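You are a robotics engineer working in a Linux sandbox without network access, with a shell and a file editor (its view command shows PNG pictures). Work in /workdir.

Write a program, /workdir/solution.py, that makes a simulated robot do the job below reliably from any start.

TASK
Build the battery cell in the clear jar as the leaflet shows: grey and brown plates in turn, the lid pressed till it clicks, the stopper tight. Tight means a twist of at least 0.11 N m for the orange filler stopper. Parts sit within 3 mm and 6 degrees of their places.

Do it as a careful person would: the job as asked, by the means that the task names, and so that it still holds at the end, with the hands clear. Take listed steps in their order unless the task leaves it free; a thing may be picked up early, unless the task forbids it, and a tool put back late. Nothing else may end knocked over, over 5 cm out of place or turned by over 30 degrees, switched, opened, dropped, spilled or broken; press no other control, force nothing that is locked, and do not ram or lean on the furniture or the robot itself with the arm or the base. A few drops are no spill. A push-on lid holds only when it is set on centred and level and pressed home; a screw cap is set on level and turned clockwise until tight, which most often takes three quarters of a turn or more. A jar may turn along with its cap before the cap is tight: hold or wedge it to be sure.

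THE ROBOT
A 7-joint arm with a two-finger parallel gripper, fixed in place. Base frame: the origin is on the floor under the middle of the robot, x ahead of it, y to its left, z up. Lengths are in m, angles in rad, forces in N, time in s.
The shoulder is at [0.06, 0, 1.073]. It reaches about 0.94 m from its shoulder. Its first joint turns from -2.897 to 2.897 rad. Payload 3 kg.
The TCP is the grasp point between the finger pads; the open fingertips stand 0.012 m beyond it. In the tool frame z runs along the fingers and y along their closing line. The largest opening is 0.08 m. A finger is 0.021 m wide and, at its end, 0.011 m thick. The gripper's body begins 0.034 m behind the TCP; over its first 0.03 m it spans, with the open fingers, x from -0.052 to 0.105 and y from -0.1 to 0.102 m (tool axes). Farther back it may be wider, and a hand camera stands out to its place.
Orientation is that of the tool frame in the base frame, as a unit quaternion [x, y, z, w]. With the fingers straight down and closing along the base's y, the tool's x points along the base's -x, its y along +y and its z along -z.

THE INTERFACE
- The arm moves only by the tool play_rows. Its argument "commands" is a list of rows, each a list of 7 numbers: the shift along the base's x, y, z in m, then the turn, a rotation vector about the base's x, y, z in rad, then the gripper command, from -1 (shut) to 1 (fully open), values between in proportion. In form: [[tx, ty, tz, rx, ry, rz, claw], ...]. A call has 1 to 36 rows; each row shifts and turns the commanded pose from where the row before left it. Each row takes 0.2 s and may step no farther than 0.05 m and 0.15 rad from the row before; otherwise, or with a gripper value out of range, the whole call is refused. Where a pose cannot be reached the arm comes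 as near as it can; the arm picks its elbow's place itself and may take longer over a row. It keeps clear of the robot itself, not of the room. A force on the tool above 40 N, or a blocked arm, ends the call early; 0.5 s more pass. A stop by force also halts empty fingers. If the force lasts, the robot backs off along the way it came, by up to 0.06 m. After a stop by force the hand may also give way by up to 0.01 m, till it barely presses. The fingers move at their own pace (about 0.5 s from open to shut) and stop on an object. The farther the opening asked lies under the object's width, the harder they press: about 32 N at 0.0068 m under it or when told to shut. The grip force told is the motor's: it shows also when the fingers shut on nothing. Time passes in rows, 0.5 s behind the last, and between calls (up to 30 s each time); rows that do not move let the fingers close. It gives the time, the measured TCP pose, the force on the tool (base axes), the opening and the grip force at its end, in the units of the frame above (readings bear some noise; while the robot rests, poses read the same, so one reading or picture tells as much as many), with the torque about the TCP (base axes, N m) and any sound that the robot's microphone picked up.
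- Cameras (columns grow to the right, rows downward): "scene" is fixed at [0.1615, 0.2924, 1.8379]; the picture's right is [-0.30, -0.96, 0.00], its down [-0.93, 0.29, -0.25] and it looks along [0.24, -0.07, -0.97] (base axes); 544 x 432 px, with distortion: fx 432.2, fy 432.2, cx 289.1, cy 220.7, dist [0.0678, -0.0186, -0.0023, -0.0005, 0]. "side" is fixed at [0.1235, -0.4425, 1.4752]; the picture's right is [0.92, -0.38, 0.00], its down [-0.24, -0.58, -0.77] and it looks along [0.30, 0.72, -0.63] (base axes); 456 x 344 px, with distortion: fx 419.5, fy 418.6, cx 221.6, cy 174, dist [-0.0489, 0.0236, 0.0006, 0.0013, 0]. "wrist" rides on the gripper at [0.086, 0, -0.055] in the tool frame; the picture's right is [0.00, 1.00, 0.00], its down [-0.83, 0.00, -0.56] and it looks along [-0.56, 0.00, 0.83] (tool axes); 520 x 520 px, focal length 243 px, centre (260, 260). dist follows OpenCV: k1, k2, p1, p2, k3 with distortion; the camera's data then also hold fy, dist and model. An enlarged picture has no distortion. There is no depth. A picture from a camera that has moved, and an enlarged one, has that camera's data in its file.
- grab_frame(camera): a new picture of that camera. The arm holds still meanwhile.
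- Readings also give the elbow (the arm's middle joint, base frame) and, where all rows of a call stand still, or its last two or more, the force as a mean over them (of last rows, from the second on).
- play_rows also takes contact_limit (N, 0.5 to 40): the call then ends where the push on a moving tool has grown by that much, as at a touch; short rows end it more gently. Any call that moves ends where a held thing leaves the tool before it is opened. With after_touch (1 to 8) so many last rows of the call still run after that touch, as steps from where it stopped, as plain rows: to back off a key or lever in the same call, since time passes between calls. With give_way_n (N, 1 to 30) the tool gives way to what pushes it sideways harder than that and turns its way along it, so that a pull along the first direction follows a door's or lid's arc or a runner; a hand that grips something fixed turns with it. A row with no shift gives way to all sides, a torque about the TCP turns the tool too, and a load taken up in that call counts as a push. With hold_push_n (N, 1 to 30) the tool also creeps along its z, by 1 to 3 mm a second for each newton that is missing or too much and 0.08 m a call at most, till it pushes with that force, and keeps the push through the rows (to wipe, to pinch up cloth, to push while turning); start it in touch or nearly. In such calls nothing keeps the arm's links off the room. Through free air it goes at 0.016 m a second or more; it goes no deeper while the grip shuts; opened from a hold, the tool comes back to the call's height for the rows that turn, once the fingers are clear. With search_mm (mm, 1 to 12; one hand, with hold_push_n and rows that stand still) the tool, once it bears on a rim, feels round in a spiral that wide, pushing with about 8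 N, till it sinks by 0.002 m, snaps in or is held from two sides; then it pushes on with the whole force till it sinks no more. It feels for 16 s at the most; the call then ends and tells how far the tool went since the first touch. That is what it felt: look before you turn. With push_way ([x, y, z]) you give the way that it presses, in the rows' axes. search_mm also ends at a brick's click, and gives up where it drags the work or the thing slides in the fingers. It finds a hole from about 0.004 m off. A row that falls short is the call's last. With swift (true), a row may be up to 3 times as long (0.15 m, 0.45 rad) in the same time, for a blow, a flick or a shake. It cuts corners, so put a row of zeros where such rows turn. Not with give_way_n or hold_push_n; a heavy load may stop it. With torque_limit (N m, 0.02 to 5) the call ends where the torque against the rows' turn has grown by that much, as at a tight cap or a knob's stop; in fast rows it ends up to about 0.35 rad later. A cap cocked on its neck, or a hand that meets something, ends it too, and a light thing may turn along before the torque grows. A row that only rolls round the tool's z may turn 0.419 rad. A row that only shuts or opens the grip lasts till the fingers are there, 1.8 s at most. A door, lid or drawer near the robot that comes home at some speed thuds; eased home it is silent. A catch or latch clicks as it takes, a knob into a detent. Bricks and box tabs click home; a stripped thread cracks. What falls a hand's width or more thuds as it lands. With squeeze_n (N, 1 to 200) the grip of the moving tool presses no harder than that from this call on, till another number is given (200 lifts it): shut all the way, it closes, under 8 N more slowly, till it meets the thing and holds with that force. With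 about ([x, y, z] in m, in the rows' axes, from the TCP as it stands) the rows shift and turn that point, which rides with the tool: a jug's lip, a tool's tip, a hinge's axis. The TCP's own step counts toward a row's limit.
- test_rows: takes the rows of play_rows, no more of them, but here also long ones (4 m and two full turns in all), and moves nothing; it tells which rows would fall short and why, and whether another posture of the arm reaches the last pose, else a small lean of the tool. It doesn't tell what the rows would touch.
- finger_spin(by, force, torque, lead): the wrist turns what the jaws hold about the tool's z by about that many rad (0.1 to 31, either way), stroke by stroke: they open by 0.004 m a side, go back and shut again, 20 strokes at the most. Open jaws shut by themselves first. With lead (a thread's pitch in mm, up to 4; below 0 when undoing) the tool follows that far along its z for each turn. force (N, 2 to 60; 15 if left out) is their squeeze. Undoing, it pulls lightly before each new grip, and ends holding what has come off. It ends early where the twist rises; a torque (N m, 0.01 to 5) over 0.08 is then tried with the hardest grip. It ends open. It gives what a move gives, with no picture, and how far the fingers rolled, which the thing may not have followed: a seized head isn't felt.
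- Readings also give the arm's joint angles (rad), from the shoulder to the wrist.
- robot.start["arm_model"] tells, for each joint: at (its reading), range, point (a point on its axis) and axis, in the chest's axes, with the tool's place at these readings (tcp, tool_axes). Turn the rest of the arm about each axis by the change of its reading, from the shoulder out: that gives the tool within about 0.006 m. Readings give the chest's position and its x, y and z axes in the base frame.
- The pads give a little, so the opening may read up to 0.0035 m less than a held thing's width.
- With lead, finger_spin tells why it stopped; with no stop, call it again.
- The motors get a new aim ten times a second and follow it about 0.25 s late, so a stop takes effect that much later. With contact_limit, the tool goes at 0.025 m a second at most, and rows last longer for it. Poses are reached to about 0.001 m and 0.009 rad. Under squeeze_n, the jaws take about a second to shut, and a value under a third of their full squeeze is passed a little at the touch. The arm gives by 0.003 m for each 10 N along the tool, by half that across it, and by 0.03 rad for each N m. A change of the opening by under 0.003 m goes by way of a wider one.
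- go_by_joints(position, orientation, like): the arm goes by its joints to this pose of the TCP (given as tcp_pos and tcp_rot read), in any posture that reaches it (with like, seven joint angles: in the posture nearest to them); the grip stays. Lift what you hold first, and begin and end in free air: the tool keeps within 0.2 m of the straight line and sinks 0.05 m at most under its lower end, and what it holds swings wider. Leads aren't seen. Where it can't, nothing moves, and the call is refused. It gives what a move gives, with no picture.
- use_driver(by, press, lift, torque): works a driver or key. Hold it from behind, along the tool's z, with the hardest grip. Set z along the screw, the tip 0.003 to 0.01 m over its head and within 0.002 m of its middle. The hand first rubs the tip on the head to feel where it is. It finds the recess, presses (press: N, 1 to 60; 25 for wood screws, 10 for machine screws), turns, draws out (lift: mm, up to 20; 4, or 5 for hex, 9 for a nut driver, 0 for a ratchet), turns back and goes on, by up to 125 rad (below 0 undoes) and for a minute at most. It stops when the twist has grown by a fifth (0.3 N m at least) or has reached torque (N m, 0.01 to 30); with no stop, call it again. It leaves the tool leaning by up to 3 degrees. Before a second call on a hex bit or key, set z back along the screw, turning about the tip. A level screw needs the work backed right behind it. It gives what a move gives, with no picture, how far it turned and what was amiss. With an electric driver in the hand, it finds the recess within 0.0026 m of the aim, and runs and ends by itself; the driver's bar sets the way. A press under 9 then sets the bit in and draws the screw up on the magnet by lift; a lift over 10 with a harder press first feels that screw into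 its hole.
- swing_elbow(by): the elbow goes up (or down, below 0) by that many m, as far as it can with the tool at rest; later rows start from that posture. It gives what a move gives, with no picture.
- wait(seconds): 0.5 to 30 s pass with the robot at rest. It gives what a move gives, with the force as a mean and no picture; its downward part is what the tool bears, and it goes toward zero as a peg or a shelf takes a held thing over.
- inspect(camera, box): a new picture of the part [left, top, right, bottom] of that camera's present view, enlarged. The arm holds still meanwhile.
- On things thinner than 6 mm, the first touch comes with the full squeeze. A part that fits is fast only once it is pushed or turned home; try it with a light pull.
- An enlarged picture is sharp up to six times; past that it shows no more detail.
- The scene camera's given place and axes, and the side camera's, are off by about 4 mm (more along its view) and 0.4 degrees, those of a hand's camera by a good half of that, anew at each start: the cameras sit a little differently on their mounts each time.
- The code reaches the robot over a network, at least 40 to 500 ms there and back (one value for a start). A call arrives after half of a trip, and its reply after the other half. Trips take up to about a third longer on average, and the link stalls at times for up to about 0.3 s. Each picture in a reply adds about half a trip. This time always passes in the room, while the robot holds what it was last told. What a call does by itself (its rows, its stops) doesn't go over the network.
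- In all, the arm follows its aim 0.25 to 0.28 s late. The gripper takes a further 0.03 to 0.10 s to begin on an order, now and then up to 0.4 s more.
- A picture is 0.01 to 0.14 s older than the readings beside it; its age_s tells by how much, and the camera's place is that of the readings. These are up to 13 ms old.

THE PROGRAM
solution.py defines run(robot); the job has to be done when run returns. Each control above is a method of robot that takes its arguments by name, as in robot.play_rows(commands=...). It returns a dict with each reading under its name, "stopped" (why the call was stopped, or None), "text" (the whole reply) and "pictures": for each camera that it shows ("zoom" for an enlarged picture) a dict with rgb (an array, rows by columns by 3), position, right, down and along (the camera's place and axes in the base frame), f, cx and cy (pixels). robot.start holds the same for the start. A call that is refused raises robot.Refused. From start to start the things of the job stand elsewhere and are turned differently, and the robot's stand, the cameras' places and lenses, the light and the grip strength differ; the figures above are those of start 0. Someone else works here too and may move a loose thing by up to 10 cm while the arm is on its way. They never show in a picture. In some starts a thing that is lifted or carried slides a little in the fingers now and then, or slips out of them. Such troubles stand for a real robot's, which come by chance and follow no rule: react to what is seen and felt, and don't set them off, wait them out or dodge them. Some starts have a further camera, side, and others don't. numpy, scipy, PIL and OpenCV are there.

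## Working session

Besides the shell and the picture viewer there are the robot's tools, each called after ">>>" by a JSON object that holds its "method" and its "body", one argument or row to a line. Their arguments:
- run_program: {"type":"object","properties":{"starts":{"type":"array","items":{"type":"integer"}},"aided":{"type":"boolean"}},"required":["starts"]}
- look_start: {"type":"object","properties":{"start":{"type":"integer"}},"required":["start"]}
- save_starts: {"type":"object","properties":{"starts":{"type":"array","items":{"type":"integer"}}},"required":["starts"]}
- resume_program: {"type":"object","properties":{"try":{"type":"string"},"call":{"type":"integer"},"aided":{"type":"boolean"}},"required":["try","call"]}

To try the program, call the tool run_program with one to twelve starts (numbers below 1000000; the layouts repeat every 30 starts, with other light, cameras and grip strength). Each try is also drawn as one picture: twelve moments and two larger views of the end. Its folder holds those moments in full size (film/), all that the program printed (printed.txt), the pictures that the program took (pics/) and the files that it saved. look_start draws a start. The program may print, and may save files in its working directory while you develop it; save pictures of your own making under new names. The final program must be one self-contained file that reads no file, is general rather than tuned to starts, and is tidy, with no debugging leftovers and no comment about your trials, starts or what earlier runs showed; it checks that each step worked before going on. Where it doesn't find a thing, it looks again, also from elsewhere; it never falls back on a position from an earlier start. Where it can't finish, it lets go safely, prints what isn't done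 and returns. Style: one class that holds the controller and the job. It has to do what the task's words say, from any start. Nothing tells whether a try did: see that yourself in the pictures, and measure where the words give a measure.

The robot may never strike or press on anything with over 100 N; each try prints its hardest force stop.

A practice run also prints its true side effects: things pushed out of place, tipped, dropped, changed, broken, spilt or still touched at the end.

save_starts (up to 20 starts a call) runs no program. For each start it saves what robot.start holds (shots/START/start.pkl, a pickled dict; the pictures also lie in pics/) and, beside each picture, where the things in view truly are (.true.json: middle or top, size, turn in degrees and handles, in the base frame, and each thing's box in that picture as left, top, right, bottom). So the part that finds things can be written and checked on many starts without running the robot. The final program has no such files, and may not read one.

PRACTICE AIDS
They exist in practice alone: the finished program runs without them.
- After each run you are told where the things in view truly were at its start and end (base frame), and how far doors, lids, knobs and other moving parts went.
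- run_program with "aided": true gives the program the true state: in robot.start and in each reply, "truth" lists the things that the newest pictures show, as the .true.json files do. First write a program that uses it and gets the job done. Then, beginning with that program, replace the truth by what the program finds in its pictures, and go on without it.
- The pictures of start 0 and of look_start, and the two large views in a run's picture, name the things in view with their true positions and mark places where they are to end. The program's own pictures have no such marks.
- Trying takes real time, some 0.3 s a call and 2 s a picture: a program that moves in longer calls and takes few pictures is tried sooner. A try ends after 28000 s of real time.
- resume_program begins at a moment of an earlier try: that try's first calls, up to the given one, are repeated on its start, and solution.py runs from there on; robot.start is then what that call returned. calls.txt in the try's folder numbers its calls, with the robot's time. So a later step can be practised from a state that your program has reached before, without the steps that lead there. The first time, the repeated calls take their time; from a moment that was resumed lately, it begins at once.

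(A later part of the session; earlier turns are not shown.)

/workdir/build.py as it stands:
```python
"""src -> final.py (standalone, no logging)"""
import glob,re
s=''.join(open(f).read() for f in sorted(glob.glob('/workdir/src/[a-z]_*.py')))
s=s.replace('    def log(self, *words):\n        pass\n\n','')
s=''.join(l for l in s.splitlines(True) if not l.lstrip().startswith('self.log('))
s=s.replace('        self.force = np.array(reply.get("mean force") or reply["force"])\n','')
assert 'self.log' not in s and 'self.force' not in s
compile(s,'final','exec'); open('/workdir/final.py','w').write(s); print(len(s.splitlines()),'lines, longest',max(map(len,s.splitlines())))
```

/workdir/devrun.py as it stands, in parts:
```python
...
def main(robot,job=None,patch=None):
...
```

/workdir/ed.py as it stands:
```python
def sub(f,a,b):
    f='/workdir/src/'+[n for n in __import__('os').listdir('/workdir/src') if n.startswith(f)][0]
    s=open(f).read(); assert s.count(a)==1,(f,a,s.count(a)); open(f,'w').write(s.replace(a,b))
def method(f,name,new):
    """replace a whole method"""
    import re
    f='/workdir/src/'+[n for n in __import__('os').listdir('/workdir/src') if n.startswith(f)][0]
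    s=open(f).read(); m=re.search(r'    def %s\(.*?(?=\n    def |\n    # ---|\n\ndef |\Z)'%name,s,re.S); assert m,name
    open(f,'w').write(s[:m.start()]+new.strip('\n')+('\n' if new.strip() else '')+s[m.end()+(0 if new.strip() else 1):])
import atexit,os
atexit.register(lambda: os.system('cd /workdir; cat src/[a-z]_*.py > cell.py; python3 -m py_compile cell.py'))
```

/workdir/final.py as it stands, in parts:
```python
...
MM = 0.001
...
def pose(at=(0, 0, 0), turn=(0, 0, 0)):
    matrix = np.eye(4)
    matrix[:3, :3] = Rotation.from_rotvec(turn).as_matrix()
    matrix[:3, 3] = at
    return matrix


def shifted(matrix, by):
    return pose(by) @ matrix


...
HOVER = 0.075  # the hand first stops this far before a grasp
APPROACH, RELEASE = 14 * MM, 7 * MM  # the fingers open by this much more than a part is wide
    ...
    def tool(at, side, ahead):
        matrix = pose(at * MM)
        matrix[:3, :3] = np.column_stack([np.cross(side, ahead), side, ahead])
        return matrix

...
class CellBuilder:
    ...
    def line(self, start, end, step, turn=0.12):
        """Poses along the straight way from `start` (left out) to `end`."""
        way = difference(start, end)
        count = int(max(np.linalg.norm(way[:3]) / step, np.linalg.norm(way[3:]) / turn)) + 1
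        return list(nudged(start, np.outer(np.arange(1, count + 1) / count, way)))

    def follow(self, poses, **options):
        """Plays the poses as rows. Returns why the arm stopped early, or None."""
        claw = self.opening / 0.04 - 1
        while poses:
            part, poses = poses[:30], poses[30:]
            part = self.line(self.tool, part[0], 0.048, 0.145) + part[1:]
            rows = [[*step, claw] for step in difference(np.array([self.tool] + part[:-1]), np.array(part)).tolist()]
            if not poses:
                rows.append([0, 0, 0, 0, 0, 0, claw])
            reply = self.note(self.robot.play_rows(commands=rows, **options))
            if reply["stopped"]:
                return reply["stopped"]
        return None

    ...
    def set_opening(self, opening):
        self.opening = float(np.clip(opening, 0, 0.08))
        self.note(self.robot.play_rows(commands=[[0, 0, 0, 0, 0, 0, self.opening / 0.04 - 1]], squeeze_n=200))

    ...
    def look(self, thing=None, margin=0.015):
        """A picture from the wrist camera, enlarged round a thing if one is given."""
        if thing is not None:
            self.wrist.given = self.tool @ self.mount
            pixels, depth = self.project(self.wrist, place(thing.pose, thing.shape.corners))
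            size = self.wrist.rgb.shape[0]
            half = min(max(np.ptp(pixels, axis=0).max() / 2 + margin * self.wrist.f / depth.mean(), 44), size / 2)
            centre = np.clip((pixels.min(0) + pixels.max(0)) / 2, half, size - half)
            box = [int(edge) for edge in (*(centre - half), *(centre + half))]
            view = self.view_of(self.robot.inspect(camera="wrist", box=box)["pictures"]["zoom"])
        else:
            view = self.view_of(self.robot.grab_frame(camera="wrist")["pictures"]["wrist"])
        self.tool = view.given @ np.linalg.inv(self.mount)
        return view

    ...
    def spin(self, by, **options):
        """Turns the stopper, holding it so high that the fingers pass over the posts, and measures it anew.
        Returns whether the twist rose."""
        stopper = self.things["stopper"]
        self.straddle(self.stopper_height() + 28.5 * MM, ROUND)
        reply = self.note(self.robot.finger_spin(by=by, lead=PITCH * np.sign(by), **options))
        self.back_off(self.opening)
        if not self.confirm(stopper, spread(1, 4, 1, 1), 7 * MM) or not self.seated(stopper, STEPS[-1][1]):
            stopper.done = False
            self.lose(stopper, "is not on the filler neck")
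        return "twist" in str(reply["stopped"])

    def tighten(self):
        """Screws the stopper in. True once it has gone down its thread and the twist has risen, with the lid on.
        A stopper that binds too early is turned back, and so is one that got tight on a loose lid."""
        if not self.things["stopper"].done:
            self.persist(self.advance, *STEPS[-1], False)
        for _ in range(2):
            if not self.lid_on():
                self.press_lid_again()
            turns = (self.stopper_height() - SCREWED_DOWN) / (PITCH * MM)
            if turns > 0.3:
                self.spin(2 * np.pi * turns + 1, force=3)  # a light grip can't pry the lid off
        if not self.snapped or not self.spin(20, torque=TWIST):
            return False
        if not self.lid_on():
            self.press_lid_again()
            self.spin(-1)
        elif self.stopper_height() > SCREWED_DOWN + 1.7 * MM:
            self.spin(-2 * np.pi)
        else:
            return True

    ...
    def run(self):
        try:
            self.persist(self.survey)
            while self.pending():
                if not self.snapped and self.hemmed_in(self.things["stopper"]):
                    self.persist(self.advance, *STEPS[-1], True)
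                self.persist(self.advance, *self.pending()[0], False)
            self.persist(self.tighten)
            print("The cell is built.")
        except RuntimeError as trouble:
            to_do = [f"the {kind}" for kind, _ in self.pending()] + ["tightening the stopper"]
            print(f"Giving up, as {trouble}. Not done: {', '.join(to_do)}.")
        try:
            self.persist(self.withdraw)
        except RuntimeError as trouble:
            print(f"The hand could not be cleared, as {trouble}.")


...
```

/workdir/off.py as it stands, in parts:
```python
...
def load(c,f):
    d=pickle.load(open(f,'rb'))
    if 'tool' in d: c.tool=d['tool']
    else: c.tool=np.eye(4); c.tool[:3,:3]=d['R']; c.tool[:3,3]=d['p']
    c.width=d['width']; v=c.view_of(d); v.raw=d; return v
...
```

>>> {"method": "run_program", "body": {
  "starts": [301,302,303,304,305,306,307,308,309,310,311,402]
}}

```text
start 301: the program ran to its end; ended at 615 s after 298 calls; force stops 0; side effects: none; picture: runs/058_start301/film.png
truly, at the start (base frame, m): grey negative plate middle [0.078, 0.669, 0.794], turned -63.0 degrees; grey negative plate middle [0.113, 0.688, 0.794], turned -63.0 degrees; grey negative plate middle [0.149, 0.706, 0.794], turned -63.0 degrees; grey negative plate middle [0.184, 0.724, 0.794], turned -63.0 degrees; grey negative plate middle [0.22, 0.743, 0.794], turned -63.0 degrees; long post strap middle [0.076, 0.513, 0.758], turned -110.0 degrees; brown positive plate middle [0.476, 0.358, 0.794], turned -33.0 degrees; brown positive plate middle [0.498, 0.391, 0.794], turned -33.0 degrees; brown positive plate middle [0.52, 0.425, 0.794], turned -33.0 degrees; brown positive plate middle [0.541, 0.458, 0.794], turned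 -33.0 degrees; short post strap middle [0.442, 0.256, 0.758], turned -17.0 degrees; black cell lid middle [0.39, 0.659, 0.767], turned 154.0 degrees; orange filler stopper middle [0.381, 0.434, 0.754], turned -148.0 degrees; clear cell jar middle [0.29, 0.502, 0.792], turned -45.0 degrees; brown plate board middle [0.509, 0.408, 0.753], turned -33.0 degrees; vent rest middle [0.449, 0.548, 0.748], turned -45.0 degrees
truly, at the end (base frame, m): grey negative plate middle [0.313, 0.525, 0.808], turned -45.0 degrees; grey negative plate middle [0.301, 0.514, 0.808], turned -45.0 degrees; grey negative plate middle [0.29, 0.502, 0.808], turned -45.0 degrees; grey negative plate middle [0.279, 0.491, 0.808], turned -45.0 degrees; grey negative plate middle [0.268, 0.479, 0.808], turned -45.0 degrees; long post strap middle [0.273, 0.521, 0.867], turned 135.0 degrees; brown positive plate middle [0.307, 0.52, 0.808], turned -45.0 degrees; brown positive plate middle [0.296, 0.508, 0.808], turned -45.0 degrees; brown positive plate middle [0.285, 0.497, 0.808], turned -45.0 degrees; brown positive plate middle [0.273, 0.485, 0.808], turned -45.0 degrees; short post strap middle [0.308, 0.485, 0.867], turned -46.0 degrees; black cell lid middle [0.29, 0.502, 0.854], turned -46.0 degrees; orange filler stopper middle [0.29, 0.502, 0.887], turned -154.0 degrees; clear cell jar middle [0.29, 0.502, 0.792], turned -45.0 degrees
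Trying again, as the short strap is not where it was.
The cell is built.

start 302: the program ran to its end; ended at 568 s after 283 calls; force stops 0; side effects: none; picture: runs/058_start302/film.png
truly, at the start (base frame, m): grey negative plate middle [0.447, 0.362, 0.794], turned -66.0 degrees; grey negative plate middle [0.484, 0.378, 0.794], turned -66.0 degrees; grey negative plate middle [0.52, 0.395, 0.794], turned -66.0 degrees; grey negative plate middle [0.557, 0.411, 0.794], turned -66.0 degrees; grey negative plate middle [0.593, 0.427, 0.794], turned -66.0 degrees; long post strap middle [0.322, 0.304, 0.758], turned 81.0 degrees; brown positive plate middle [0.399, -0.014, 0.794], turned -112.0 degrees; brown positive plate middle [0.436, -0.029, 0.794], turned -112.0 degrees; brown positive plate middle [0.474, -0.044, 0.794], turned -112.0 degrees; brown positive plate middle [0.511, -0.058, 0.794], turned -112.0 degrees; short post strap middle [0.528, -0.215, 0.758], turned 38.0 degrees; black cell lid middle [0.607, 0.219, 0.767], turned 83.0 degrees; orange filler stopper middle [0.705, -0.05, 0.754], turned -1.0 degrees; brown plate board middle [0.455, -0.036, 0.753], turned -112.0 degrees
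truly, at the end (base frame, m): grey negative plate middle [0.492, 0.15, 0.808], turned -90.0 degrees; grey negative plate middle [0.476, 0.15, 0.808], turned -90.0 degrees; grey negative plate middle [0.46, 0.15, 0.808], turned -90.0 degrees; grey negative plate middle [0.444, 0.15, 0.808], turned -90.0 degrees; grey negative plate middle [0.428, 0.15, 0.808], turned -91.0 degrees; long post strap middle [0.46, 0.175, 0.867], turned 89.0 degrees; brown positive plate middle [0.484, 0.149, 0.808], turned -90.0 degrees; brown positive plate middle [0.468, 0.15, 0.808], turned -90.0 degrees; brown positive plate middle [0.452, 0.15, 0.808], turned -90.0 degrees; brown positive plate middle [0.436, 0.151, 0.808], turned -90.0 degrees; short post strap middle [0.46, 0.125, 0.867], turned 89.0 degrees; black cell lid middle [0.46, 0.15, 0.853], turned -90.0 degrees; orange filler stopper middle [0.46, 0.15, 0.887], turned 49.0 degrees; clear cell jar middle [0.46, 0.15, 0.792], turned -90.0 degrees; vent rest middle [0.605, 0.07, 0.748], turned -90.0 degrees; brown plate board middle [0.455, -0.036, 0.753], turned -112.0 degrees
Trying again, as the brown plate 1 slipped out of the fingers.
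The cell is built.

start 303: the program ran to its end; ended at 738 s after 356 calls; force stops 0; side effects: none; picture: runs/058_start303/film.png
truly, at the start (base frame, m): grey negative plate middle [0.068, 0.592, 0.794], turned -42.0 degrees; grey negative plate middle [0.095, 0.621, 0.794], turned -42.0 degrees; grey negative plate middle [0.122, 0.651, 0.794], turned -42.0 degrees; grey negative plate middle [0.149, 0.68, 0.794], turned -42.0 degrees; grey negative plate middle [0.176, 0.71, 0.794], turned -42.0 degrees; long post strap middle [0.06, 0.807, 0.758], turned -54.0 degrees; brown positive plate middle [0.363, 0.276, 0.794], turned -48.0 degrees; brown positive plate middle [0.393, 0.302, 0.794], turned -48.0 degrees; brown positive plate middle [0.423, 0.329, 0.794], turned -48.0 degrees; brown positive plate middle [0.453, 0.356, 0.794], turned -48.0 degrees; short post strap middle [0.528, 0.484, 0.758], turned -111.0 degrees; black cell lid middle [0.254, 0.807, 0.767], turned 149.0 degrees; orange filler stopper middle [0.22, 0.427, 0.754], turned -90.0 degrees; grey plate board middle [0.122, 0.651, 0.753], turned -42.0 degrees
truly, at the end (base frame, m): grey negative plate middle [0.312, 0.525, 0.808], turned -45.0 degrees; grey negative plate middle [0.3, 0.514, 0.808], turned -45.0 degrees; grey negative plate middle [0.289, 0.502, 0.808], turned -45.0 degrees; grey negative plate middle [0.278, 0.491, 0.808], turned -45.0 degrees; grey negative plate middle [0.266, 0.48, 0.808], turned -45.0 degrees; long post strap middle [0.272, 0.52, 0.867], turned -45.0 degrees; brown positive plate middle [0.306, 0.52, 0.808], turned -45.0 degrees; brown positive plate middle [0.295, 0.508, 0.808], turned -45.0 degrees; brown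 positive plate middle [0.283, 0.497, 0.808], turned -45.0 degrees; brown positive plate middle [0.272, 0.486, 0.808], turned -45.0 degrees; short post strap middle [0.307, 0.484, 0.867], turned -45.0 degrees; black cell lid middle [0.289, 0.502, 0.855], turned -45.0 degrees; orange filler stopper middle [0.289, 0.502, 0.888], turned -87.0 degrees; clear cell jar middle [0.29, 0.502, 0.792], turned -45.0 degrees; brown plate board middle [0.408, 0.316, 0.753], turned -48.0 degrees
Trying again, as the stopper is not where it was.
The cell is built.

start 304: the program ran to its end; ended at 593 s after 268 calls; force stops 0; side effects: none; picture: runs/058_start304/film.png
truly, at the start (base frame, m): grey negative plate middle [0.44, 0.471, 0.794], turned -91.0 degrees; grey negative plate middle [0.48, 0.47, 0.794], turned -91.0 degrees; grey negative plate middle [0.52, 0.469, 0.794], turned -91.0 degrees; grey negative plate middle [0.559, 0.468, 0.794], turned -91.0 degrees; grey negative plate middle [0.599, 0.467, 0.794], turned -91.0 degrees; long post strap middle [0.71, 0.469, 0.758], turned 74.0 degrees; brown positive plate middle [0.521, -0.019, 0.794], turned -88.0 degrees; brown positive plate middle [0.561, -0.018, 0.794], turned -88.0 degrees; brown positive plate middle [0.601, -0.016, 0.794], turned -88.0 degrees; brown positive plate middle [0.641, -0.015, 0.794], turned -88.0 degrees; short post strap middle [0.367, 0.091, 0.758], turned 15.0 degrees; black cell lid middle [0.702, 0.282, 0.767], turned -127.0 degrees; orange filler stopper middle [0.461, 0.155, 0.754], turned 65.0 degrees; clear cell jar middle [0.51, 0.25, 0.792], turned -90.0 degrees; grey plate board middle [0.52, 0.469, 0.753], turned -91.0 degrees; vent rest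 middle [0.655, 0.17, 0.748], turned -90.0 degrees
truly, at the end (base frame, m): grey negative plate middle [0.541, 0.25, 0.808], turned -90.0 degrees; grey negative plate middle [0.525, 0.249, 0.808], turned -90.0 degrees; grey negative plate middle [0.51, 0.25, 0.808], turned -90.0 degrees; grey negative plate middle [0.494, 0.25, 0.808], turned -90.0 degrees; grey negative plate middle [0.478, 0.25, 0.808], turned -90.0 degrees; long post strap middle [0.509, 0.275, 0.867], turned 90.0 degrees; brown positive plate middle [0.534, 0.25, 0.808], turned -90.0 degrees; brown positive plate middle [0.518, 0.25, 0.808], turned -90.0 degrees; brown positive plate middle [0.502, 0.25, 0.808], turned -90.0 degrees; brown positive plate middle [0.486, 0.25, 0.808], turned -90.0 degrees; short post strap middle [0.51, 0.226, 0.867], turned 90.0 degrees; black cell lid middle [0.51, 0.25, 0.853], turned -91.0 degrees; orange filler stopper middle [0.51, 0.25, 0.887], turned 61.0 degrees; clear cell jar middle [0.51, 0.25, 0.792], turned -90.0 degrees
The cell is built.

start 305: the program ran to its end; ended at 583 s after 296 calls; force stops 0; side effects: none; picture: runs/058_start305/film.png
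truly, at the start (base frame, m): grey negative plate middle [0.38, 0.384, 0.794], turned -82.0 degrees; grey negative plate middle [0.419, 0.39, 0.794], turned -82.0 degrees; grey negative plate middle [0.459, 0.396, 0.794], turned -82.0 degrees; grey negative plate middle [0.499, 0.401, 0.794], turned -82.0 degrees; grey negative plate middle [0.538, 0.407, 0.794], turned -82.0 degrees; long post strap middle [0.46, 0.53, 0.758], turned 96.0 degrees; brown positive plate middle [0.388, -0.046, 0.794], turned -56.0 degrees; brown positive plate middle [0.421, -0.024, 0.794], turned -56.0 degrees; brown positive plate middle [0.455, -0.002, 0.794], turned -56.0 degrees; brown positive plate middle [0.488, 0.02, 0.794], turned -56.0 degrees; short post strap middle [0.364, -0.239, 0.758], turned 142.0 degrees; black cell lid middle [0.633, -0.018, 0.767], turned -113.0 degrees; orange filler stopper middle [0.678, 0.219, 0.754], turned 171.0 degrees; brown plate board middle [0.438, -0.013, 0.753], turned -56.0 degrees
truly, at the end (base frame, m): grey negative plate middle [0.492, 0.199, 0.808], turned -90.0 degrees; grey negative plate middle [0.475, 0.2, 0.808], turned -90.0 degrees; grey negative plate middle [0.459, 0.2, 0.808], turned -90.0 degrees; grey negative plate middle [0.443, 0.2, 0.808], turned -90.0 degrees; grey negative plate middle [0.427, 0.2, 0.808], turned -90.0 degrees; long post strap middle [0.46, 0.224, 0.867], turned 90.0 degrees; brown positive plate middle [0.484, 0.2, 0.808], turned -90.0 degrees; brown positive plate middle [0.468, 0.2, 0.808], turned -90.0 degrees; brown positive plate middle [0.452, 0.2, 0.808], turned -90.0 degrees; brown positive plate middle [0.436, 0.201, 0.808], turned -90.0 degrees; short post strap middle [0.46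, 0.175, 0.867], turned -91.0 degrees; black cell lid middle [0.46, 0.2, 0.854], turned -91.0 degrees; orange filler stopper middle [0.46, 0.2, 0.887], turned -143.0 degrees; clear cell jar middle [0.46, 0.2, 0.792], turned -90.0 degrees; vent rest middle [0.605, 0.12, 0.748], turned -90.0 degrees; brown plate board middle [0.438, -0.013, 0.753], turned -57.0 degrees
Trying again, as the grey plate 1 slipped out of the fingers.
The cell is built.

start 306: the program ran to its end; ended at 551 s after 277 calls; force stops 0; side effects: none; picture: runs/058_start306/film.png
truly, at the start (base frame, m): grey negative plate middle [-0.016, 0.672, 0.794], turned -58.0 degrees; grey negative plate middle [0.018, 0.693, 0.794], turned -58.0 degrees; grey negative plate middle [0.052, 0.714, 0.794], turned -58.0 degrees; grey negative plate middle [0.086, 0.735, 0.794], turned -58.0 degrees; grey negative plate middle [0.12, 0.757, 0.794], turned -58.0 degrees; long post strap middle [0.133, 0.613, 0.758], turned -66.0 degrees; brown positive plate middle [0.262, 0.351, 0.794], turned -79.0 degrees; brown positive plate middle [0.301, 0.359, 0.794], turned -79.0 degrees; brown positive plate middle [0.34, 0.367, 0.794], turned -79.0 degrees; brown positive plate middle [0.38, 0.374, 0.794], turned -79.0 degrees; short post strap middle [0.562, 0.451, 0.758], turned 143.0 degrees; black cell lid middle [0.286, 0.742, 0.767], turned -137.0 degrees; orange filler stopper middle [0.09, 0.549, 0.754], turned -147.0 degrees; brown plate board middle [0.321, 0.363, 0.753], turned -79.0 degrees; clear cell jar middle [0.255, 0.537, 0.792], turned -45.0 degrees; vent rest middle [0.414, 0.583, 0.748], turned -45.0 degrees
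truly, at the end (base frame, m): grey negative plate middle [0.278, 0.56, 0.808], turned -45.0 degrees; grey negative plate middle [0.267, 0.548, 0.808], turned -45.0 degrees; grey negative plate middle [0.255, 0.537, 0.808], turned -45.0 degrees; grey negative plate middle [0.244, 0.526, 0.808], turned -45.0 degrees; grey negative plate middle [0.233, 0.514, 0.808], turned -45.0 degrees; long post strap middle [0.239, 0.555, 0.867], turned -45.0 degrees; brown positive plate middle [0.273, 0.554, 0.808], turned -45.0 degrees; brown positive plate middle [0.262, 0.542, 0.808], turned -45.0 degrees; brown positive plate middle [0.25, 0.531, 0.808], turned -45.0 degrees; brown positive plate middle [0.238, 0.52, 0.808], turned -45.0 degrees; short post strap middle [0.274, 0.519, 0.867], turned 134.0 degrees; black cell lid middle [0.256, 0.538, 0.854], turned -45.0 degrees; orange filler stopper middle [0.256, 0.538, 0.887], turned -158.0 degrees; clear cell jar middle [0.255, 0.537, 0.792], turned -45.0 degrees; brown plate board middle [0.321, 0.363, 0.753], turned -79.0 degrees
The cell is built.

start 307: the program ran to its end; ended at 694 s after 292 calls; force stops 0; side effects: none; picture: runs/058_start307/film.png
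truly, at the start (base frame, m): grey negative plate middle [0.039, 0.645, 0.794], turned -23.0 degrees; grey negative plate middle [0.055, 0.682, 0.794], turned -23.0 degrees; grey negative plate middle [0.07, 0.718, 0.794], turned -23.0 degrees; grey negative plate middle [0.086, 0.755, 0.794], turned -23.0 degrees; grey negative plate middle [0.102, 0.792, 0.794], turned -23.0 degrees; long post strap middle [-0.095, 0.785, 0.758], turned 147.0 degrees; brown positive plate middle [0.286, 0.373, 0.794], turned -43.0 degrees; brown positive plate middle [0.313, 0.402, 0.794], turned -43.0 degrees; brown positive plate middle [0.341, 0.431, 0.794], turned -43.0 degrees; brown positive plate middle [0.368, 0.46, 0.794], turned -43.0 degrees; short post strap middle [0.568, 0.573, 0.758], turned 98.0 degrees; black cell lid middle [0.268, 0.813, 0.767], turned 16.0 degrees; orange filler stopper middle [0.464, 0.638, 0.754], turned -10.0 degrees; clear cell jar middle [0.219, 0.643, 0.792], turned -45.0 degrees; grey plate board middle [0.07, 0.718, 0.753], turned -23.0 degrees; brown plate board middle [0.327, 0.417, 0.753], turned -43.0 degrees
truly, at the end (base frame, m): grey negative plate middle [0.242, 0.667, 0.808], turned -45.0 degrees; grey negative plate middle [0.231, 0.655, 0.808], turned -45.0 degrees; grey negative plate middle [0.219, 0.644, 0.808], turned -45.0 degrees; grey negative plate middle [0.208, 0.632, 0.808], turned -45.0 degrees; grey negative plate middle [0.197, 0.621, 0.808], turned -45.0 degrees; long post strap middle [0.202, 0.662, 0.867], turned 135.0 degrees; brown positive plate middle [0.236, 0.661, 0.808], turned -45.0 degrees; brown positive plate middle [0.224, 0.65, 0.808], turned -45.0 degrees; brown positive plate middle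 [0.213, 0.639, 0.808], turned -45.0 degrees; brown positive plate middle [0.202, 0.628, 0.808], turned -45.0 degrees; short post strap middle [0.237, 0.627, 0.867], turned 134.0 degrees; black cell lid middle [0.22, 0.644, 0.854], turned -44.0 degrees; orange filler stopper middle [0.22, 0.644, 0.887], turned 26.0 degrees; brown plate board middle [0.327, 0.417, 0.753], turned -43.0 degrees; clear cell jar middle [0.219, 0.644, 0.792], turned -45.0 degrees
The cell is built.

start 308: the program ran to its end; ended at 574 s after 267 calls; force stops 0; side effects: none; picture: runs/058_start308/film.png
truly, at the start (base frame, m): grey negative plate middle [0.026, 0.557, 0.794], turned -50.0 degrees; grey negative plate middle [0.057, 0.583, 0.794], turned -50.0 degrees; grey negative plate middle [0.088, 0.609, 0.794], turned -50.0 degrees; grey negative plate middle [0.118, 0.634, 0.794], turned -50.0 degrees; grey negative plate middle [0.149, 0.66, 0.794], turned -50.0 degrees; long post strap middle [0.117, 0.451, 0.758], turned -44.0 degrees; brown positive plate middle [0.385, 0.222, 0.794], turned -20.0 degrees; brown positive plate middle [0.399, 0.259, 0.794], turned -20.0 degrees; brown positive plate middle [0.413, 0.297, 0.794], turned -20.0 degrees; brown positive plate middle [0.427, 0.334, 0.794], turned -20.0 degrees; short post strap middle [0.58, 0.222, 0.758], turned 172.0 degrees; black cell lid middle [0.321, 0.629, 0.767], turned -40.0 degrees; orange filler stopper middle [0.589, 0.36, 0.754], turned -45.0 degrees; brown plate board middle [0.406, 0.278, 0.753], turned -20.0 degrees; clear cell jar middle [0.29, 0.431, 0.792], turned -45.0 degrees
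truly, at the end (base frame, m): grey negative plate middle [0.313, 0.453, 0.808], turned -45.0 degrees; grey negative plate middle [0.302, 0.442, 0.808], turned -45.0 degrees; grey negative plate middle [0.29, 0.431, 0.808], turned -45.0 degrees; grey negative plate middle [0.278, 0.42, 0.808], turned -45.0 degrees; grey negative plate middle [0.268, 0.408, 0.808], turned -45.0 degrees; long post strap middle [0.273, 0.449, 0.867], turned -46.0 degrees; brown positive plate middle [0.308, 0.447, 0.808], turned -45.0 degrees; brown positive plate middle [0.296, 0.436, 0.808], turned -45.0 degrees; brown positive plate middle [0.284, 0.425, 0.808], turned -45.0 degrees; brown positive plate middle [0.273, 0.414, 0.808], turned -45.0 degrees; short post strap middle [0.308, 0.413, 0.867], turned -46.0 degrees; black cell lid middle [0.29, 0.431, 0.854], turned -45.0 degrees; orange filler stopper middle [0.29, 0.431, 0.887], turned 18.0 degrees; clear cell jar middle [0.29, 0.431, 0.792], turned -45.0 degrees; brown plate board middle [0.406, 0.278, 0.753], turned -20.0 degrees
The cell is built.

start 309: the program ran to its end; ended at 744 s after 325 calls; force stops 0; side effects: none; picture: runs/058_start309/film.png
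truly, at the start (base frame, m): grey negative plate middle [0.148, 0.707, 0.794], turned -35.0 degrees; grey negative plate middle [0.171, 0.74, 0.794], turned -35.0 degrees; grey negative plate middle [0.194, 0.773, 0.794], turned -35.0 degrees; grey negative plate middle [0.217, 0.806, 0.794], turned -35.0 degrees; grey negative plate middle [0.24, 0.838, 0.794], turned -35.0 degrees; long post strap middle [0.36, 0.636, 0.758], turned -152.0 degrees; brown positive plate middle [0.414, 0.269, 0.794], turned -14.0 degrees; brown positive plate middle [0.424, 0.308, 0.794], turned -14.0 degrees; brown positive plate middle [0.433, 0.347, 0.794], turned -14.0 degrees; brown positive plate middle [0.443, 0.386, 0.794], turned -14.0 degrees; short post strap middle [0.594, 0.477, 0.758], turned 118.0 degrees; black cell lid middle [0.443, 0.697, 0.767], turned 125.0 degrees; orange filler stopper middle [0.181, 0.571, 0.754], turned -4.0 degrees
truly, at the end (base frame, m): grey negative plate middle [0.348, 0.559, 0.808], turned -45.0 degrees; grey negative plate middle [0.337, 0.547, 0.808], turned -45.0 degrees; grey negative plate middle [0.326, 0.536, 0.808], turned -45.0 degrees; grey negative plate middle [0.314, 0.525, 0.808], turned -46.0 degrees; grey negative plate middle [0.303, 0.514, 0.808], turned -45.0 degrees; long post strap middle [0.308, 0.554, 0.867], turned 135.0 degrees; brown positive plate middle [0.342, 0.554, 0.808], turned -45.0 degrees; brown positive plate middle [0.331, 0.543, 0.808], turned -45.0 degrees; brown positive plate middle [0.32, 0.531, 0.808], turned -45.0 degrees; brown positive plate middle [0.309, 0.52, 0.808], turned -45.0 degrees; short post strap middle [0.343, 0.519, 0.867], turned 134.0 degrees; black cell lid middle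 [0.325, 0.537, 0.853], turned -46.0 degrees; orange filler stopper middle [0.325, 0.537, 0.887], turned -9.0 degrees; clear cell jar middle [0.325, 0.537, 0.792], turned -45.0 degrees; brown plate board middle [0.428, 0.327, 0.753], turned -14.0 degrees
Trying again, as the lid slipped out of the fingers.
The cell is built.

start 310: the program ran to its end; ended at 622 s after 291 calls; force stops 0; side effects: none; picture: runs/058_start310/film.png
truly, at the start (base frame, m): grey negative plate middle [0.1, 0.545, 0.794], turned -31.0 degrees; grey negative plate middle [0.121, 0.579, 0.794], turned -31.0 degrees; grey negative plate middle [0.141, 0.613, 0.794], turned -31.0 degrees; grey negative plate middle [0.162, 0.648, 0.794], turned -31.0 degrees; grey negative plate middle [0.182, 0.682, 0.794], turned -31.0 degrees; long post strap middle [-0.044, 0.736, 0.758], turned -80.0 degrees; brown positive plate middle [0.369, 0.179, 0.794], turned -32.0 degrees; brown positive plate middle [0.39, 0.213, 0.794], turned -32.0 degrees; brown positive plate middle [0.411, 0.247, 0.794], turned -32.0 degrees; brown positive plate middle [0.432, 0.28, 0.794], turned -32.0 degrees; short post strap middle [0.211, 0.326, 0.758], turned -178.0 degrees; black cell lid middle [0.466, 0.409, 0.767], turned 54.0 degrees; orange filler stopper middle [0.291, 0.592, 0.754], turned -80.0 degrees; grey plate board middle [0.141, 0.613, 0.753], turned -31.0 degrees; clear cell jar middle [0.255, 0.467, 0.792], turned -45.0 degrees
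truly, at the end (base frame, m): grey negative plate middle [0.277, 0.49, 0.808], turned -45.0 degrees; grey negative plate middle [0.266, 0.479, 0.808], turned -45.0 degrees; grey negative plate middle [0.254, 0.467, 0.808], turned -45.0 degrees; grey negative plate middle [0.243, 0.456, 0.808], turned -45.0 degrees; grey negative plate middle [0.231, 0.445, 0.808], turned -45.0 degrees; long post strap middle [0.237, 0.485, 0.867], turned -45.0 degrees; brown positive plate middle [0.271, 0.484, 0.808], turned -45.0 degrees; brown positive plate middle [0.26, 0.473, 0.808], turned -45.0 degrees; brown positive plate middle [0.249, 0.461, 0.808], turned -45.0 degrees; brown positive plate middle [0.237, 0.45, 0.808], turned -45.0 degrees; short post strap middle [0.272, 0.45, 0.867], turned 135.0 degrees; black cell lid middle [0.254, 0.467, 0.854], turned -46.0 degrees; orange filler stopper middle [0.254, 0.467, 0.887], turned 166.0 degrees; clear cell jar middle [0.255, 0.467, 0.792], turned -45.0 degrees
The cell is built.

start 311: the program ran to its end; ended at 616 s after 308 calls; force stops 0; side effects: none; picture: runs/058_start311/film.png
truly, at the start (base frame, m): grey negative plate middle [0.452, -0.489, 0.794], turned -175.0 degrees; grey negative plate middle [0.455, -0.529, 0.794], turned -175.0 degrees; grey negative plate middle [0.459, -0.569, 0.794], turned -175.0 degrees; grey negative plate middle [0.462, -0.609, 0.794], turned -175.0 degrees; grey negative plate middle [0.465, -0.648, 0.794], turned -175.0 degrees; long post strap middle [0.217, -0.344, 0.758], turned -129.0 degrees; brown positive plate middle [0.043, -0.357, 0.794], turned 168.0 degrees; brown positive plate middle [0.035, -0.396, 0.794], turned 168.0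 degrees; brown positive plate middle [0.027, -0.435, 0.794], turned 168.0 degrees; brown positive plate middle [0.019, -0.475, 0.794], turned 168.0 degrees; short post strap middle [-0.187, -0.478, 0.758], turned -112.0 degrees; black cell lid middle [0.325, -0.57, 0.767], turned 1.0 degrees; orange filler stopper middle [0.2, -0.601, 0.754], turned 92.0 degrees; clear cell jar middle [0.2, -0.46, 0.792], turned 180.0 degrees; grey plate board middle [0.459, -0.569, 0.753], turned -175.0 degrees
truly, at the end (base frame, m): grey negative plate middle [0.201, -0.492, 0.808], turned 180.0 degrees; grey negative plate middle [0.201, -0.475, 0.808], turned 180.0 degrees; grey negative plate middle [0.2, -0.459, 0.808], turned -180.0 degrees; grey negative plate middle [0.201, -0.444, 0.808], turned 180.0 degrees; grey negative plate middle [0.2, -0.428, 0.808], turned 180.0 degrees; long post strap middle [0.226, -0.46, 0.867], turned 0.0 degrees; brown positive plate middle [0.201, -0.484, 0.808], turned 180.0 degrees; brown positive plate middle [0.201, -0.468, 0.808], turned 180.0 degrees; brown positive plate middle [0.201, -0.452, 0.808], turned 180.0 degrees; brown positive plate middle [0.201, -0.436, 0.808], turned 180.0 degrees; short post strap middle [0.176, -0.459, 0.867], turned 0.0 degrees; black cell lid middle [0.2, -0.46, 0.854], turned 180.0 degrees; orange filler stopper middle [0.2, -0.46, 0.887], turned 14.0 degrees; clear cell jar middle [0.2, -0.46, 0.792], turned 180.0 degrees; brown plate board middle [0.027, -0.414, 0.753], turned 168.0 degrees
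Trying again, as the short strap did not stay where it was put.
The cell is built.

start 402: the program ran to its end; ended at 683 s after 312 calls; force stops 0; side effects: none; picture: runs/058_start402/film.png
truly, at the start (base frame, m): grey negative plate middle [0.382, 0.428, 0.794], turned -106.0 degrees; grey negative plate middle [0.421, 0.417, 0.794], turned -106.0 degrees; grey negative plate middle [0.459, 0.406, 0.794], turned -106.0 degrees; grey negative plate middle [0.497, 0.394, 0.794], turned -106.0 degrees; grey negative plate middle [0.536, 0.383, 0.794], turned -106.0 degrees; long post strap middle [0.464, 0.643, 0.758], turned -27.0 degrees; brown positive plate middle [0.558, 0.005, 0.794], turned -103.0 degrees; brown positive plate middle [0.597, -0.004, 0.794], turned -103.0 degrees; brown positive plate middle [0.636, -0.012, 0.794], turned -103.0 degrees; brown positive plate middle [0.675, -0.021, 0.794], turned -103.0 degrees; short post strap middle [0.486, -0.192, 0.758], turned 115.0 degrees; black cell lid middle [0.679, 0.244, 0.767], turned 8.0 degrees; orange filler stopper middle [0.618, 0.181, 0.754], turned -94.0 degrees; brown plate board middle [0.617, -0.008, 0.753], turned -103.0 degrees; clear cell jar middle [0.51, 0.2, 0.792], turned -90.0 degrees; vent rest middle [0.655, 0.12, 0.748], turned -90.0 degrees
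truly, at the end (base frame, m): grey negative plate middle [0.542, 0.2, 0.808], turned -90.0 degrees; grey negative plate middle [0.526, 0.2, 0.808], turned -90.0 degrees; grey negative plate middle [0.51, 0.2, 0.808], turned -90.0 degrees; grey negative plate middle [0.494, 0.2, 0.808], turned -90.0 degrees; grey negative plate middle [0.478, 0.2, 0.808], turned -90.0 degrees; long post strap middle [0.51, 0.224, 0.867], turned -91.0 degrees; brown positive plate middle [0.534, 0.201, 0.808], turned -90.0 degrees; brown positive plate middle [0.518, 0.201, 0.808], turned -90.0 degrees; brown positive plate middle [0.502, 0.2, 0.808], turned -90.0 degrees; brown positive plate middle [0.486, 0.201, 0.808], turned -90.0 degrees; short post strap middle [0.51, 0.175, 0.867], turned 90.0 degrees; black cell lid middle [0.51, 0.2, 0.854], turned -90.0 degrees; orange filler stopper middle [0.51, 0.2, 0.887], turned -129.0 degrees; clear cell jar middle [0.51, 0.2, 0.792], turned -90.0 degrees
Trying again, as the short strap slipped out of the fingers.
Trying again, as the short strap is not where it was.
The cell is built.
```

```bash
cd /workdir; for d in runs/05[78]_start*; do echo -n "${d##*start}:$(grep -c finger_spin $d/calls.txt) "; done; echo; awk '{print $1,$2,$4}' runs/058_start303/calls.txt | tail -100 | sed 's/play_rows/r/;s/inspect/I/;s/grab_frame/G/;s/finger_spin/SPIN/' | tr '\n' ';'; echo; ls runs/058_start303 runs/058_start303/pics | tail -22; grep -v "  cand\|find " runs/056_start267/log.txt | sed -n '/INJECT mode/,$p' | cut -c1-160
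```

```text
289:2 290:2 291:2 292:2 293:2 294:3 295:2 296:3 297:3 298:2 299:2 300:2 301:2 302:2 303:3 304:2 305:2 306:2 307:3 308:2 309:3 310:2 311:2 402:2 
257 506.1 G;258 507.7 swing_elbow;259 510.9 r;260 511.0 G;261 514.3 r;262 514.5 G;263 527.5 r;264 527.7 I;265 531.0 r;266 531.1 I;267 534.4 r;268 534.6 I;269 546.9 r;270 547.1 I;271 550.3 r;272 550.5 I;273 553.8 r;274 554.0 I;275 565.7 r;276 566.8 r;277 567.0 I;278 570.1 r;279 570.3 I;280 572.9 r;281 574.0 r;282 575.6 r;283 577.1 r;284 577.3 I;285 581.6 r;286 582.7 r;287 582.9 I;288 585.0 r;289 586.7 r;290 588.7 r;291 589.8 r;292 591.3 r;293 591.5 I;294 591.8 I;295 594.6 r;296 595.7 r;297 596.8 r;298 597.9 r;299 600.2 r;300 601.3 r;301 602.4 r;302 634.8 SPIN;303 635.9 r;304 637.4 r;305 637.6 I;306 638.0 I;307 645.1 r;308 647.8 r;309 648.9 r;310 650.0 r;311 651.1 r;312 653.6 r;313 654.7 r;314 655.8 r;315 659.0 r;316 659.9 r;317 661.6 r;318 661.8 I;319 663.1 swing_elbow;320 665.4 r;321 666.5 r;322 667.8 r;323 668.9 r;324 671.4 r;325 672.5 r;326 673.5 r;327 683.0 SPIN;328 684.4 r;329 686.1 r;330 686.3 I;331 686.6 I;332 693.6 r;333 694.7 r;334 697.0 r;335 698.1 r;336 699.2 r;337 702.6 r;338 703.5 r;339 705.0 r;340 706.1 r;341 706.3 I;342 706.7 I;343 709.2 r;344 710.3 r;345 711.4 r;346 712.5 r;347 715.0 r;348 716.1 r;349 717.2 r;350 729.3 SPIN;351 730.2 r;352 731.9 r;353 732.1 I;354 732.5 I;355 733.5 r;356 737.7 r;
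330_zoom.json
330_zoom.png
331_zoom.json
331_zoom.png
344_zoom.json
344_zoom.png
345_zoom.json
345_zoom.png
357_zoom.json
357_zoom.png
370_zoom.json
370_zoom.png
371_zoom.json
371_zoom.png
382_zoom.json
382_zoom.png
383_zoom.json
383_zoom.png
394_zoom.json
394_zoom.png
395_zoom.json
395_zoom.png
[86|507] INJECT mode 3
[86|522] HEARD pop
[86|522] INJECT pry 0.0041
[87|524] confirm lid 0.75 0.82 [-0.2  0.2  1.1 -0.1 -0.1 -0.3]
[87|537] HEARD snap
[87|537] press 15 0.8804 [0.1 1.  0.1] True
[88|539] confirm lid 0.82 0.87 [ 0.1  0.4  0.1  0.1  0.1 -0. ]
[88|539] seated lid [ 0.1 -0.2  1.2 -0.   0.3 -0.4]
[88|558] STOPPED the twist at the wrist rose to the torque asked for
[88|558] spin the twist at the wrist rose to the torque asked for 0.035 [ 0.3 -0.1 -0.1  2.7 -0.   0.5 -1.5]
[89|560] confirm stopper 0.79 0.96 [ 1.1 -0.4  1.3 -0.2 -0.8  0. ]
[89|560] seated stopper [-0.  -0.8 -5.6 -0.1 -0.3  1.7]
[89|560] height 0.0479
[90|560] confirm lid 0.75 0.84 [ 0.2 -0.  -0.  -0.1 -0.1 -0. ]
The cell is built.
real 745 cpu 62 MB 298
```

View /workdir/runs/058_start303/film.png

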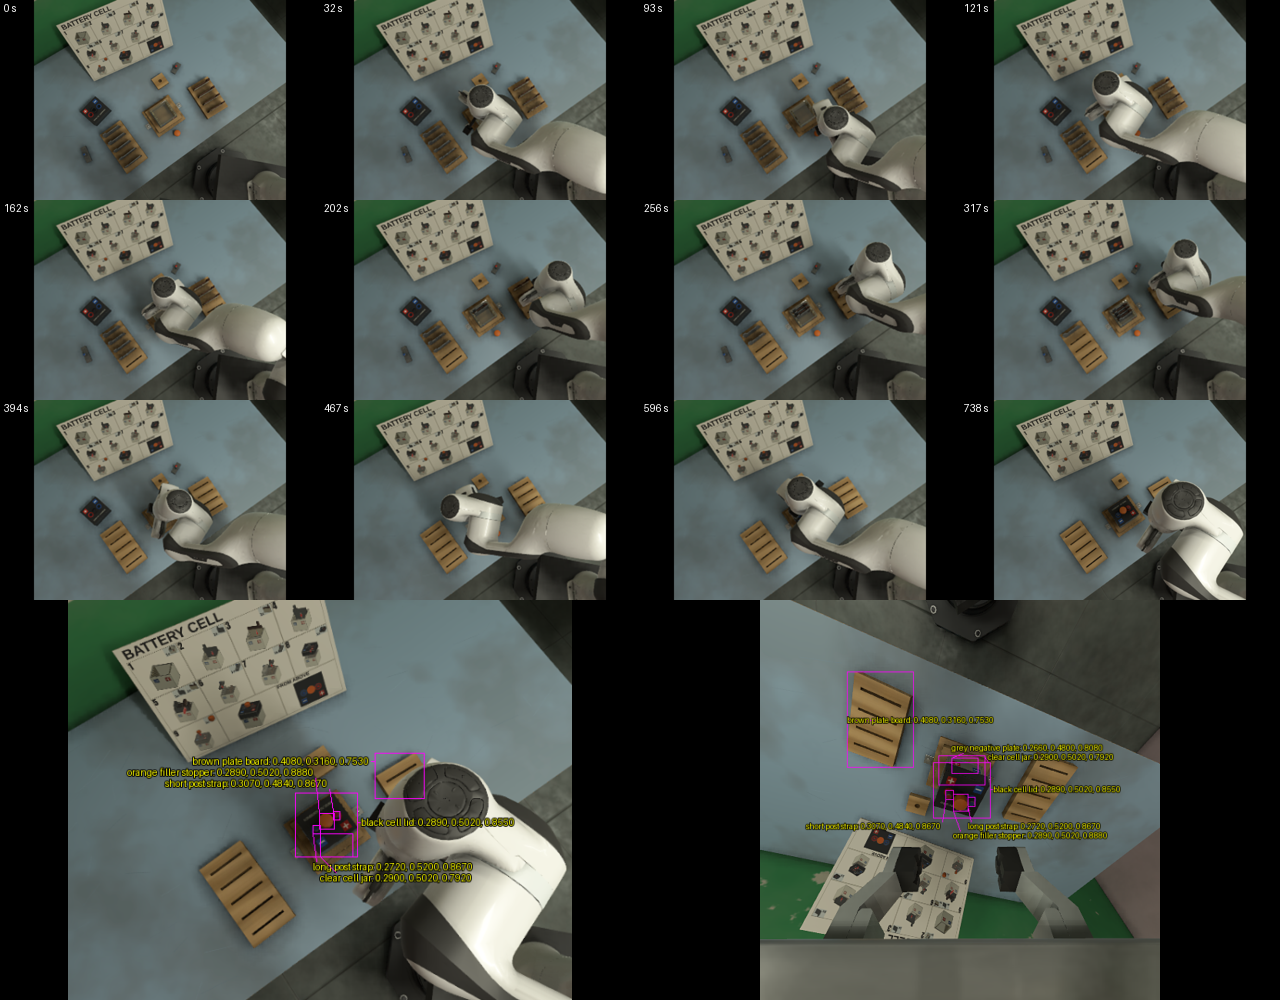

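```bash
cd /workdir; cat > /tmp/e.py <<'EOF'
from ed import *
sub('f',"# a light grip can't pry the lid off","# a light grip pulls less at the lid")
sub('f','''    def log(self, *words):''','''    def let_go(self):
        """Lowers the held part straight down until it rests on something, and leaves it there."""
        opening, self.held = self.held.width + APPROACH, None
        self.follow(self.line(self.tool, shifted(self.tool, Z * (self.table - self.tool[2, 3])), 2 * MM), contact_limit=3)
        self.set_opening(opening)
        self.follow(self.line(self.tool, self.tool @ pose(-Z * HOVER), 0.005), contact_limit=8)

    def log(self, *words):''')
sub('f','''            print(f"The hand could not be cleared, as {trouble}.")
''','''            print(f"The hand could not be taken away, as {trouble}.")
            if self.held:
                self.let_go()
''')
EOF
python3 - < /tmp/e.py; python3 build.py; cp final.py final_059.py
cat > stuck.py <<'EOF'
def patch(D,cell):
    class P(D):
        stuck=False
        def route(s,*a):
            s.stuck=s.stuck or bool(s.held)
            return None if s.stuck else super().route(*a)
    return P
EOF
cat > solution.py <<'EOF'
import sys; sys.path.insert(0,'/workdir'); import devrun, stuck
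def run(robot): devrun.main(robot,patch=stuck.patch)
EOF
tail -42 final.py; grep -n -i "trial\|start [0-9]\|earlier run\|debug\|TODO" final.py
```

```text
1682 lines, longest 138
        else:
            self.set_opening(max(self.width, self.opening))
            self.travel(pose(self.shoulder + [0.42 * np.cos(self.work), 0.42 * np.sin(self.work), 0.07], Z * self.work) @ DOWN, 0.01)
            return True

    def let_go(self):
        """Lowers the held part straight down until it rests on something, and leaves it there."""
        opening, self.held = self.held.width + APPROACH, None
        self.follow(self.line(self.tool, shifted(self.tool, Z * (self.table - self.tool[2, 3])), 2 * MM), contact_limit=3)
        self.set_opening(opening)
        self.follow(self.line(self.tool, self.tool @ pose(-Z * HOVER), 0.005), contact_limit=8)

    def pending(self):
        """The steps that are still to do."""
        steps = list(STEPS)
        for thing in self.things.values():
            if thing.done:
                del steps[[kind for kind, _ in steps].index(thing.kind)]
        return steps

    def run(self):
        try:
            self.persist(self.survey)
            while self.pending():
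                if not self.snapped and self.hemmed_in(self.things["stopper"]):
                    self.persist(self.advance, *STEPS[-1], True)
                self.persist(self.advance, *self.pending()[0], False)
            self.persist(self.tighten)
            print("The cell is built.")
        except RuntimeError as trouble:
            to_do = [f"the {kind}" for kind, _ in self.pending()] + ["tightening the stopper"]
            print(f"Giving up, as {trouble}. Not done: {', '.join(to_do)}.")
        try:
            self.persist(self.withdraw)
        except RuntimeError as trouble:
            print(f"The hand could not be taken away, as {trouble}.")
            if self.held:
                self.let_go()


def run(robot):
    CellBuilder(robot).run()
```

>>> {"method": "run_program", "body": {
  "starts": [0,1]
}}

```text
start 0: the program ran to its end; ended at 330 s after 112 calls; force stops 0; side effects: none; picture: runs/059_start0/film.png
truly, at the start (base frame, m): grey negative plate middle [0.325, 0.494, 0.794], turned -107.0 degrees; grey negative plate middle [0.364, 0.482, 0.794], turned -107.0 degrees; grey negative plate middle [0.402, 0.47, 0.794], turned -107.0 degrees; grey negative plate middle [0.44, 0.458, 0.794], turned -107.0 degrees; grey negative plate middle [0.478, 0.446, 0.794], turned -107.0 degrees; long post strap middle [0.658, 0.623, 0.758], turned -113.0 degrees; brown positive plate middle [0.4, -0.024, 0.794], turned -104.0 degrees; brown positive plate middle [0.438, -0.034, 0.794], turned -104.0 degrees; brown positive plate middle [0.477, -0.044, 0.794], turned -104.0 degrees; brown positive plate middle [0.516, -0.054, 0.794], turned -104.0 degrees; short post strap middle [0.331, 0.217, 0.758], turned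 -96.0 degrees; black cell lid middle [0.742, 0.04, 0.767], turned 116.0 degrees; orange filler stopper middle [0.611, 0.173, 0.754], turned 15.0 degrees; grey plate board middle [0.402, 0.47, 0.753], turned -107.0 degrees; clear cell jar middle [0.46, 0.25, 0.792], turned -90.0 degrees
truly, at the end (base frame, m): grey negative plate middle [0.328, 0.56, 0.764], turned -44.0 degrees; grey negative plate middle [0.364, 0.482, 0.794], turned -107.0 degrees; grey negative plate middle [0.402, 0.47, 0.794], turned -107.0 degrees; grey negative plate middle [0.44, 0.458, 0.794], turned -107.0 degrees; grey negative plate middle [0.478, 0.446, 0.794], turned -107.0 degrees; long post strap middle [0.658, 0.623, 0.758], turned -113.0 degrees; brown positive plate middle [0.4, -0.024, 0.794], turned -104.0 degrees; brown positive plate middle [0.438, -0.034, 0.794], turned -104.0 degrees; brown positive plate middle [0.477, -0.044, 0.794], turned -104.0 degrees; brown positive plate middle [0.516, -0.054, 0.794], turned -104.0 degrees; short post strap middle [0.331, 0.217, 0.758], turned -96.0 degrees; black cell lid middle [0.742, 0.04, 0.767], turned 116.0 degrees; orange filler stopper middle [0.611, 0.173, 0.754], turned 15.0 degrees; grey plate board middle [0.402, 0.47, 0.753], turned -107.0 degrees; clear cell jar middle [0.46, 0.25, 0.792], turned -90.0 degrees

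start 1: the program ran to its end; ended at 304 s after 132 calls; force stops 0; side effects: cl plate0 on the floor; picture: runs/059_start1/film.png
truly, at the start (base frame, m): grey negative plate middle [0.077, 0.669, 0.794], turned -63.0 degrees; grey negative plate middle [0.113, 0.688, 0.794], turned -63.0 degrees; grey negative plate middle [0.149, 0.706, 0.794], turned -63.0 degrees; grey negative plate middle [0.184, 0.724, 0.794], turned -63.0 degrees; grey negative plate middle [0.22, 0.743, 0.794], turned -63.0 degrees; long post strap middle [0.076, 0.513, 0.758], turned -110.0 degrees; brown positive plate middle [0.476, 0.358, 0.794], turned -33.0 degrees; brown positive plate middle [0.498, 0.391, 0.794], turned -33.0 degrees; brown positive plate middle [0.519, 0.425, 0.794], turned -33.0 degrees; brown positive plate middle [0.541, 0.458, 0.794], turned -33.0 degrees; short post strap middle [0.442, 0.256, 0.758], turned -17.0 degrees; black cell lid middle [0.39, 0.659, 0.767], turned 154.0 degrees; orange filler stopper middle [0.381, 0.434, 0.754], turned -148.0 degrees; brown plate board middle [0.509, 0.408, 0.753], turned -33.0 degrees; clear cell jar middle [0.29, 0.502, 0.792], turned -45.0 degrees
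truly, at the end (base frame, m): grey negative plate middle [-0.276, 0.526, 0.002], turned 93.0 degrees; grey negative plate middle [0.113, 0.688, 0.794], turned -63.0 degrees; grey negative plate middle [0.149, 0.706, 0.794], turned -63.0 degrees; grey negative plate middle [0.184, 0.724, 0.794], turned -63.0 degrees; grey negative plate middle [0.22, 0.743, 0.794], turned -63.0 degrees; long post strap middle [0.076, 0.513, 0.758], turned -110.0 degrees; brown positive plate middle [0.476, 0.358, 0.794], turned -33.0 degrees; brown positive plate middle [0.498, 0.391, 0.794], turned -33.0 degrees; brown positive plate middle [0.519, 0.425, 0.794], turned -33.0 degrees; brown positive plate middle [0.541, 0.458, 0.794], turned -33.0 degrees; short post strap middle [0.442, 0.256, 0.758], turned -17.0 degrees; black cell lid middle [0.39, 0.659, 0.767], turned 154.0 degrees; orange filler stopper middle [0.381, 0.434, 0.754], turned -148.0 degrees; grey plate board middle [0.149, 0.706, 0.753], turned -63.0 degrees; clear cell jar middle [0.29, 0.502, 0.792], turned -45.0 degrees
```

```bash
cd /workdir; python3 - <<'EOF'
import pickle,glob,numpy as np
for s in (0,1):
    fs=sorted(glob.glob(f'runs/059_start{s}/v*.pkl'),key=lambda f:int(f.split('/v')[1][:-4]))
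    print(s,[np.round(d['tool'][:3,3],2).tolist() for d in (pickle.load(open(f,'rb')) for f in fs[-33::4])])
EOF
tail -5 runs/059_start1/log.txt | cut -c1-200
```

```text
0 [[0.33, 0.52, 0.86], [0.28, 0.6, 0.96], [0.29, 0.64, 1.05], [0.3, 0.61, 1.1], [0.3, 0.61, 1.23], [0.23, 0.55, 1.37], [0.22, 0.46, 1.46], [0.27, 0.49, 1.52], [0.3, 0.51, 1.59]]
1 [[0.07, 0.69, 0.86], [0.02, 0.66, 0.99], [0.0, 0.61, 1.04], [-0.1, 0.57, 1.1], [-0.13, 0.63, 1.23], [-0.12, 0.66, 1.29], [-0.14, 0.69, 1.34], [-0.13, 0.65, 1.38], [-0.1, 0.63, 1.46]]
[51|223] plan grey plate 5 6.81 (0.0134, array([-0., -0., -1.]), 'grey rack')
Trying again, as there is no clear way.
The hand could not be taken away, as there is no clear way.
[51|300] HEARD thud
real 331 cpu 60 MB 295
```

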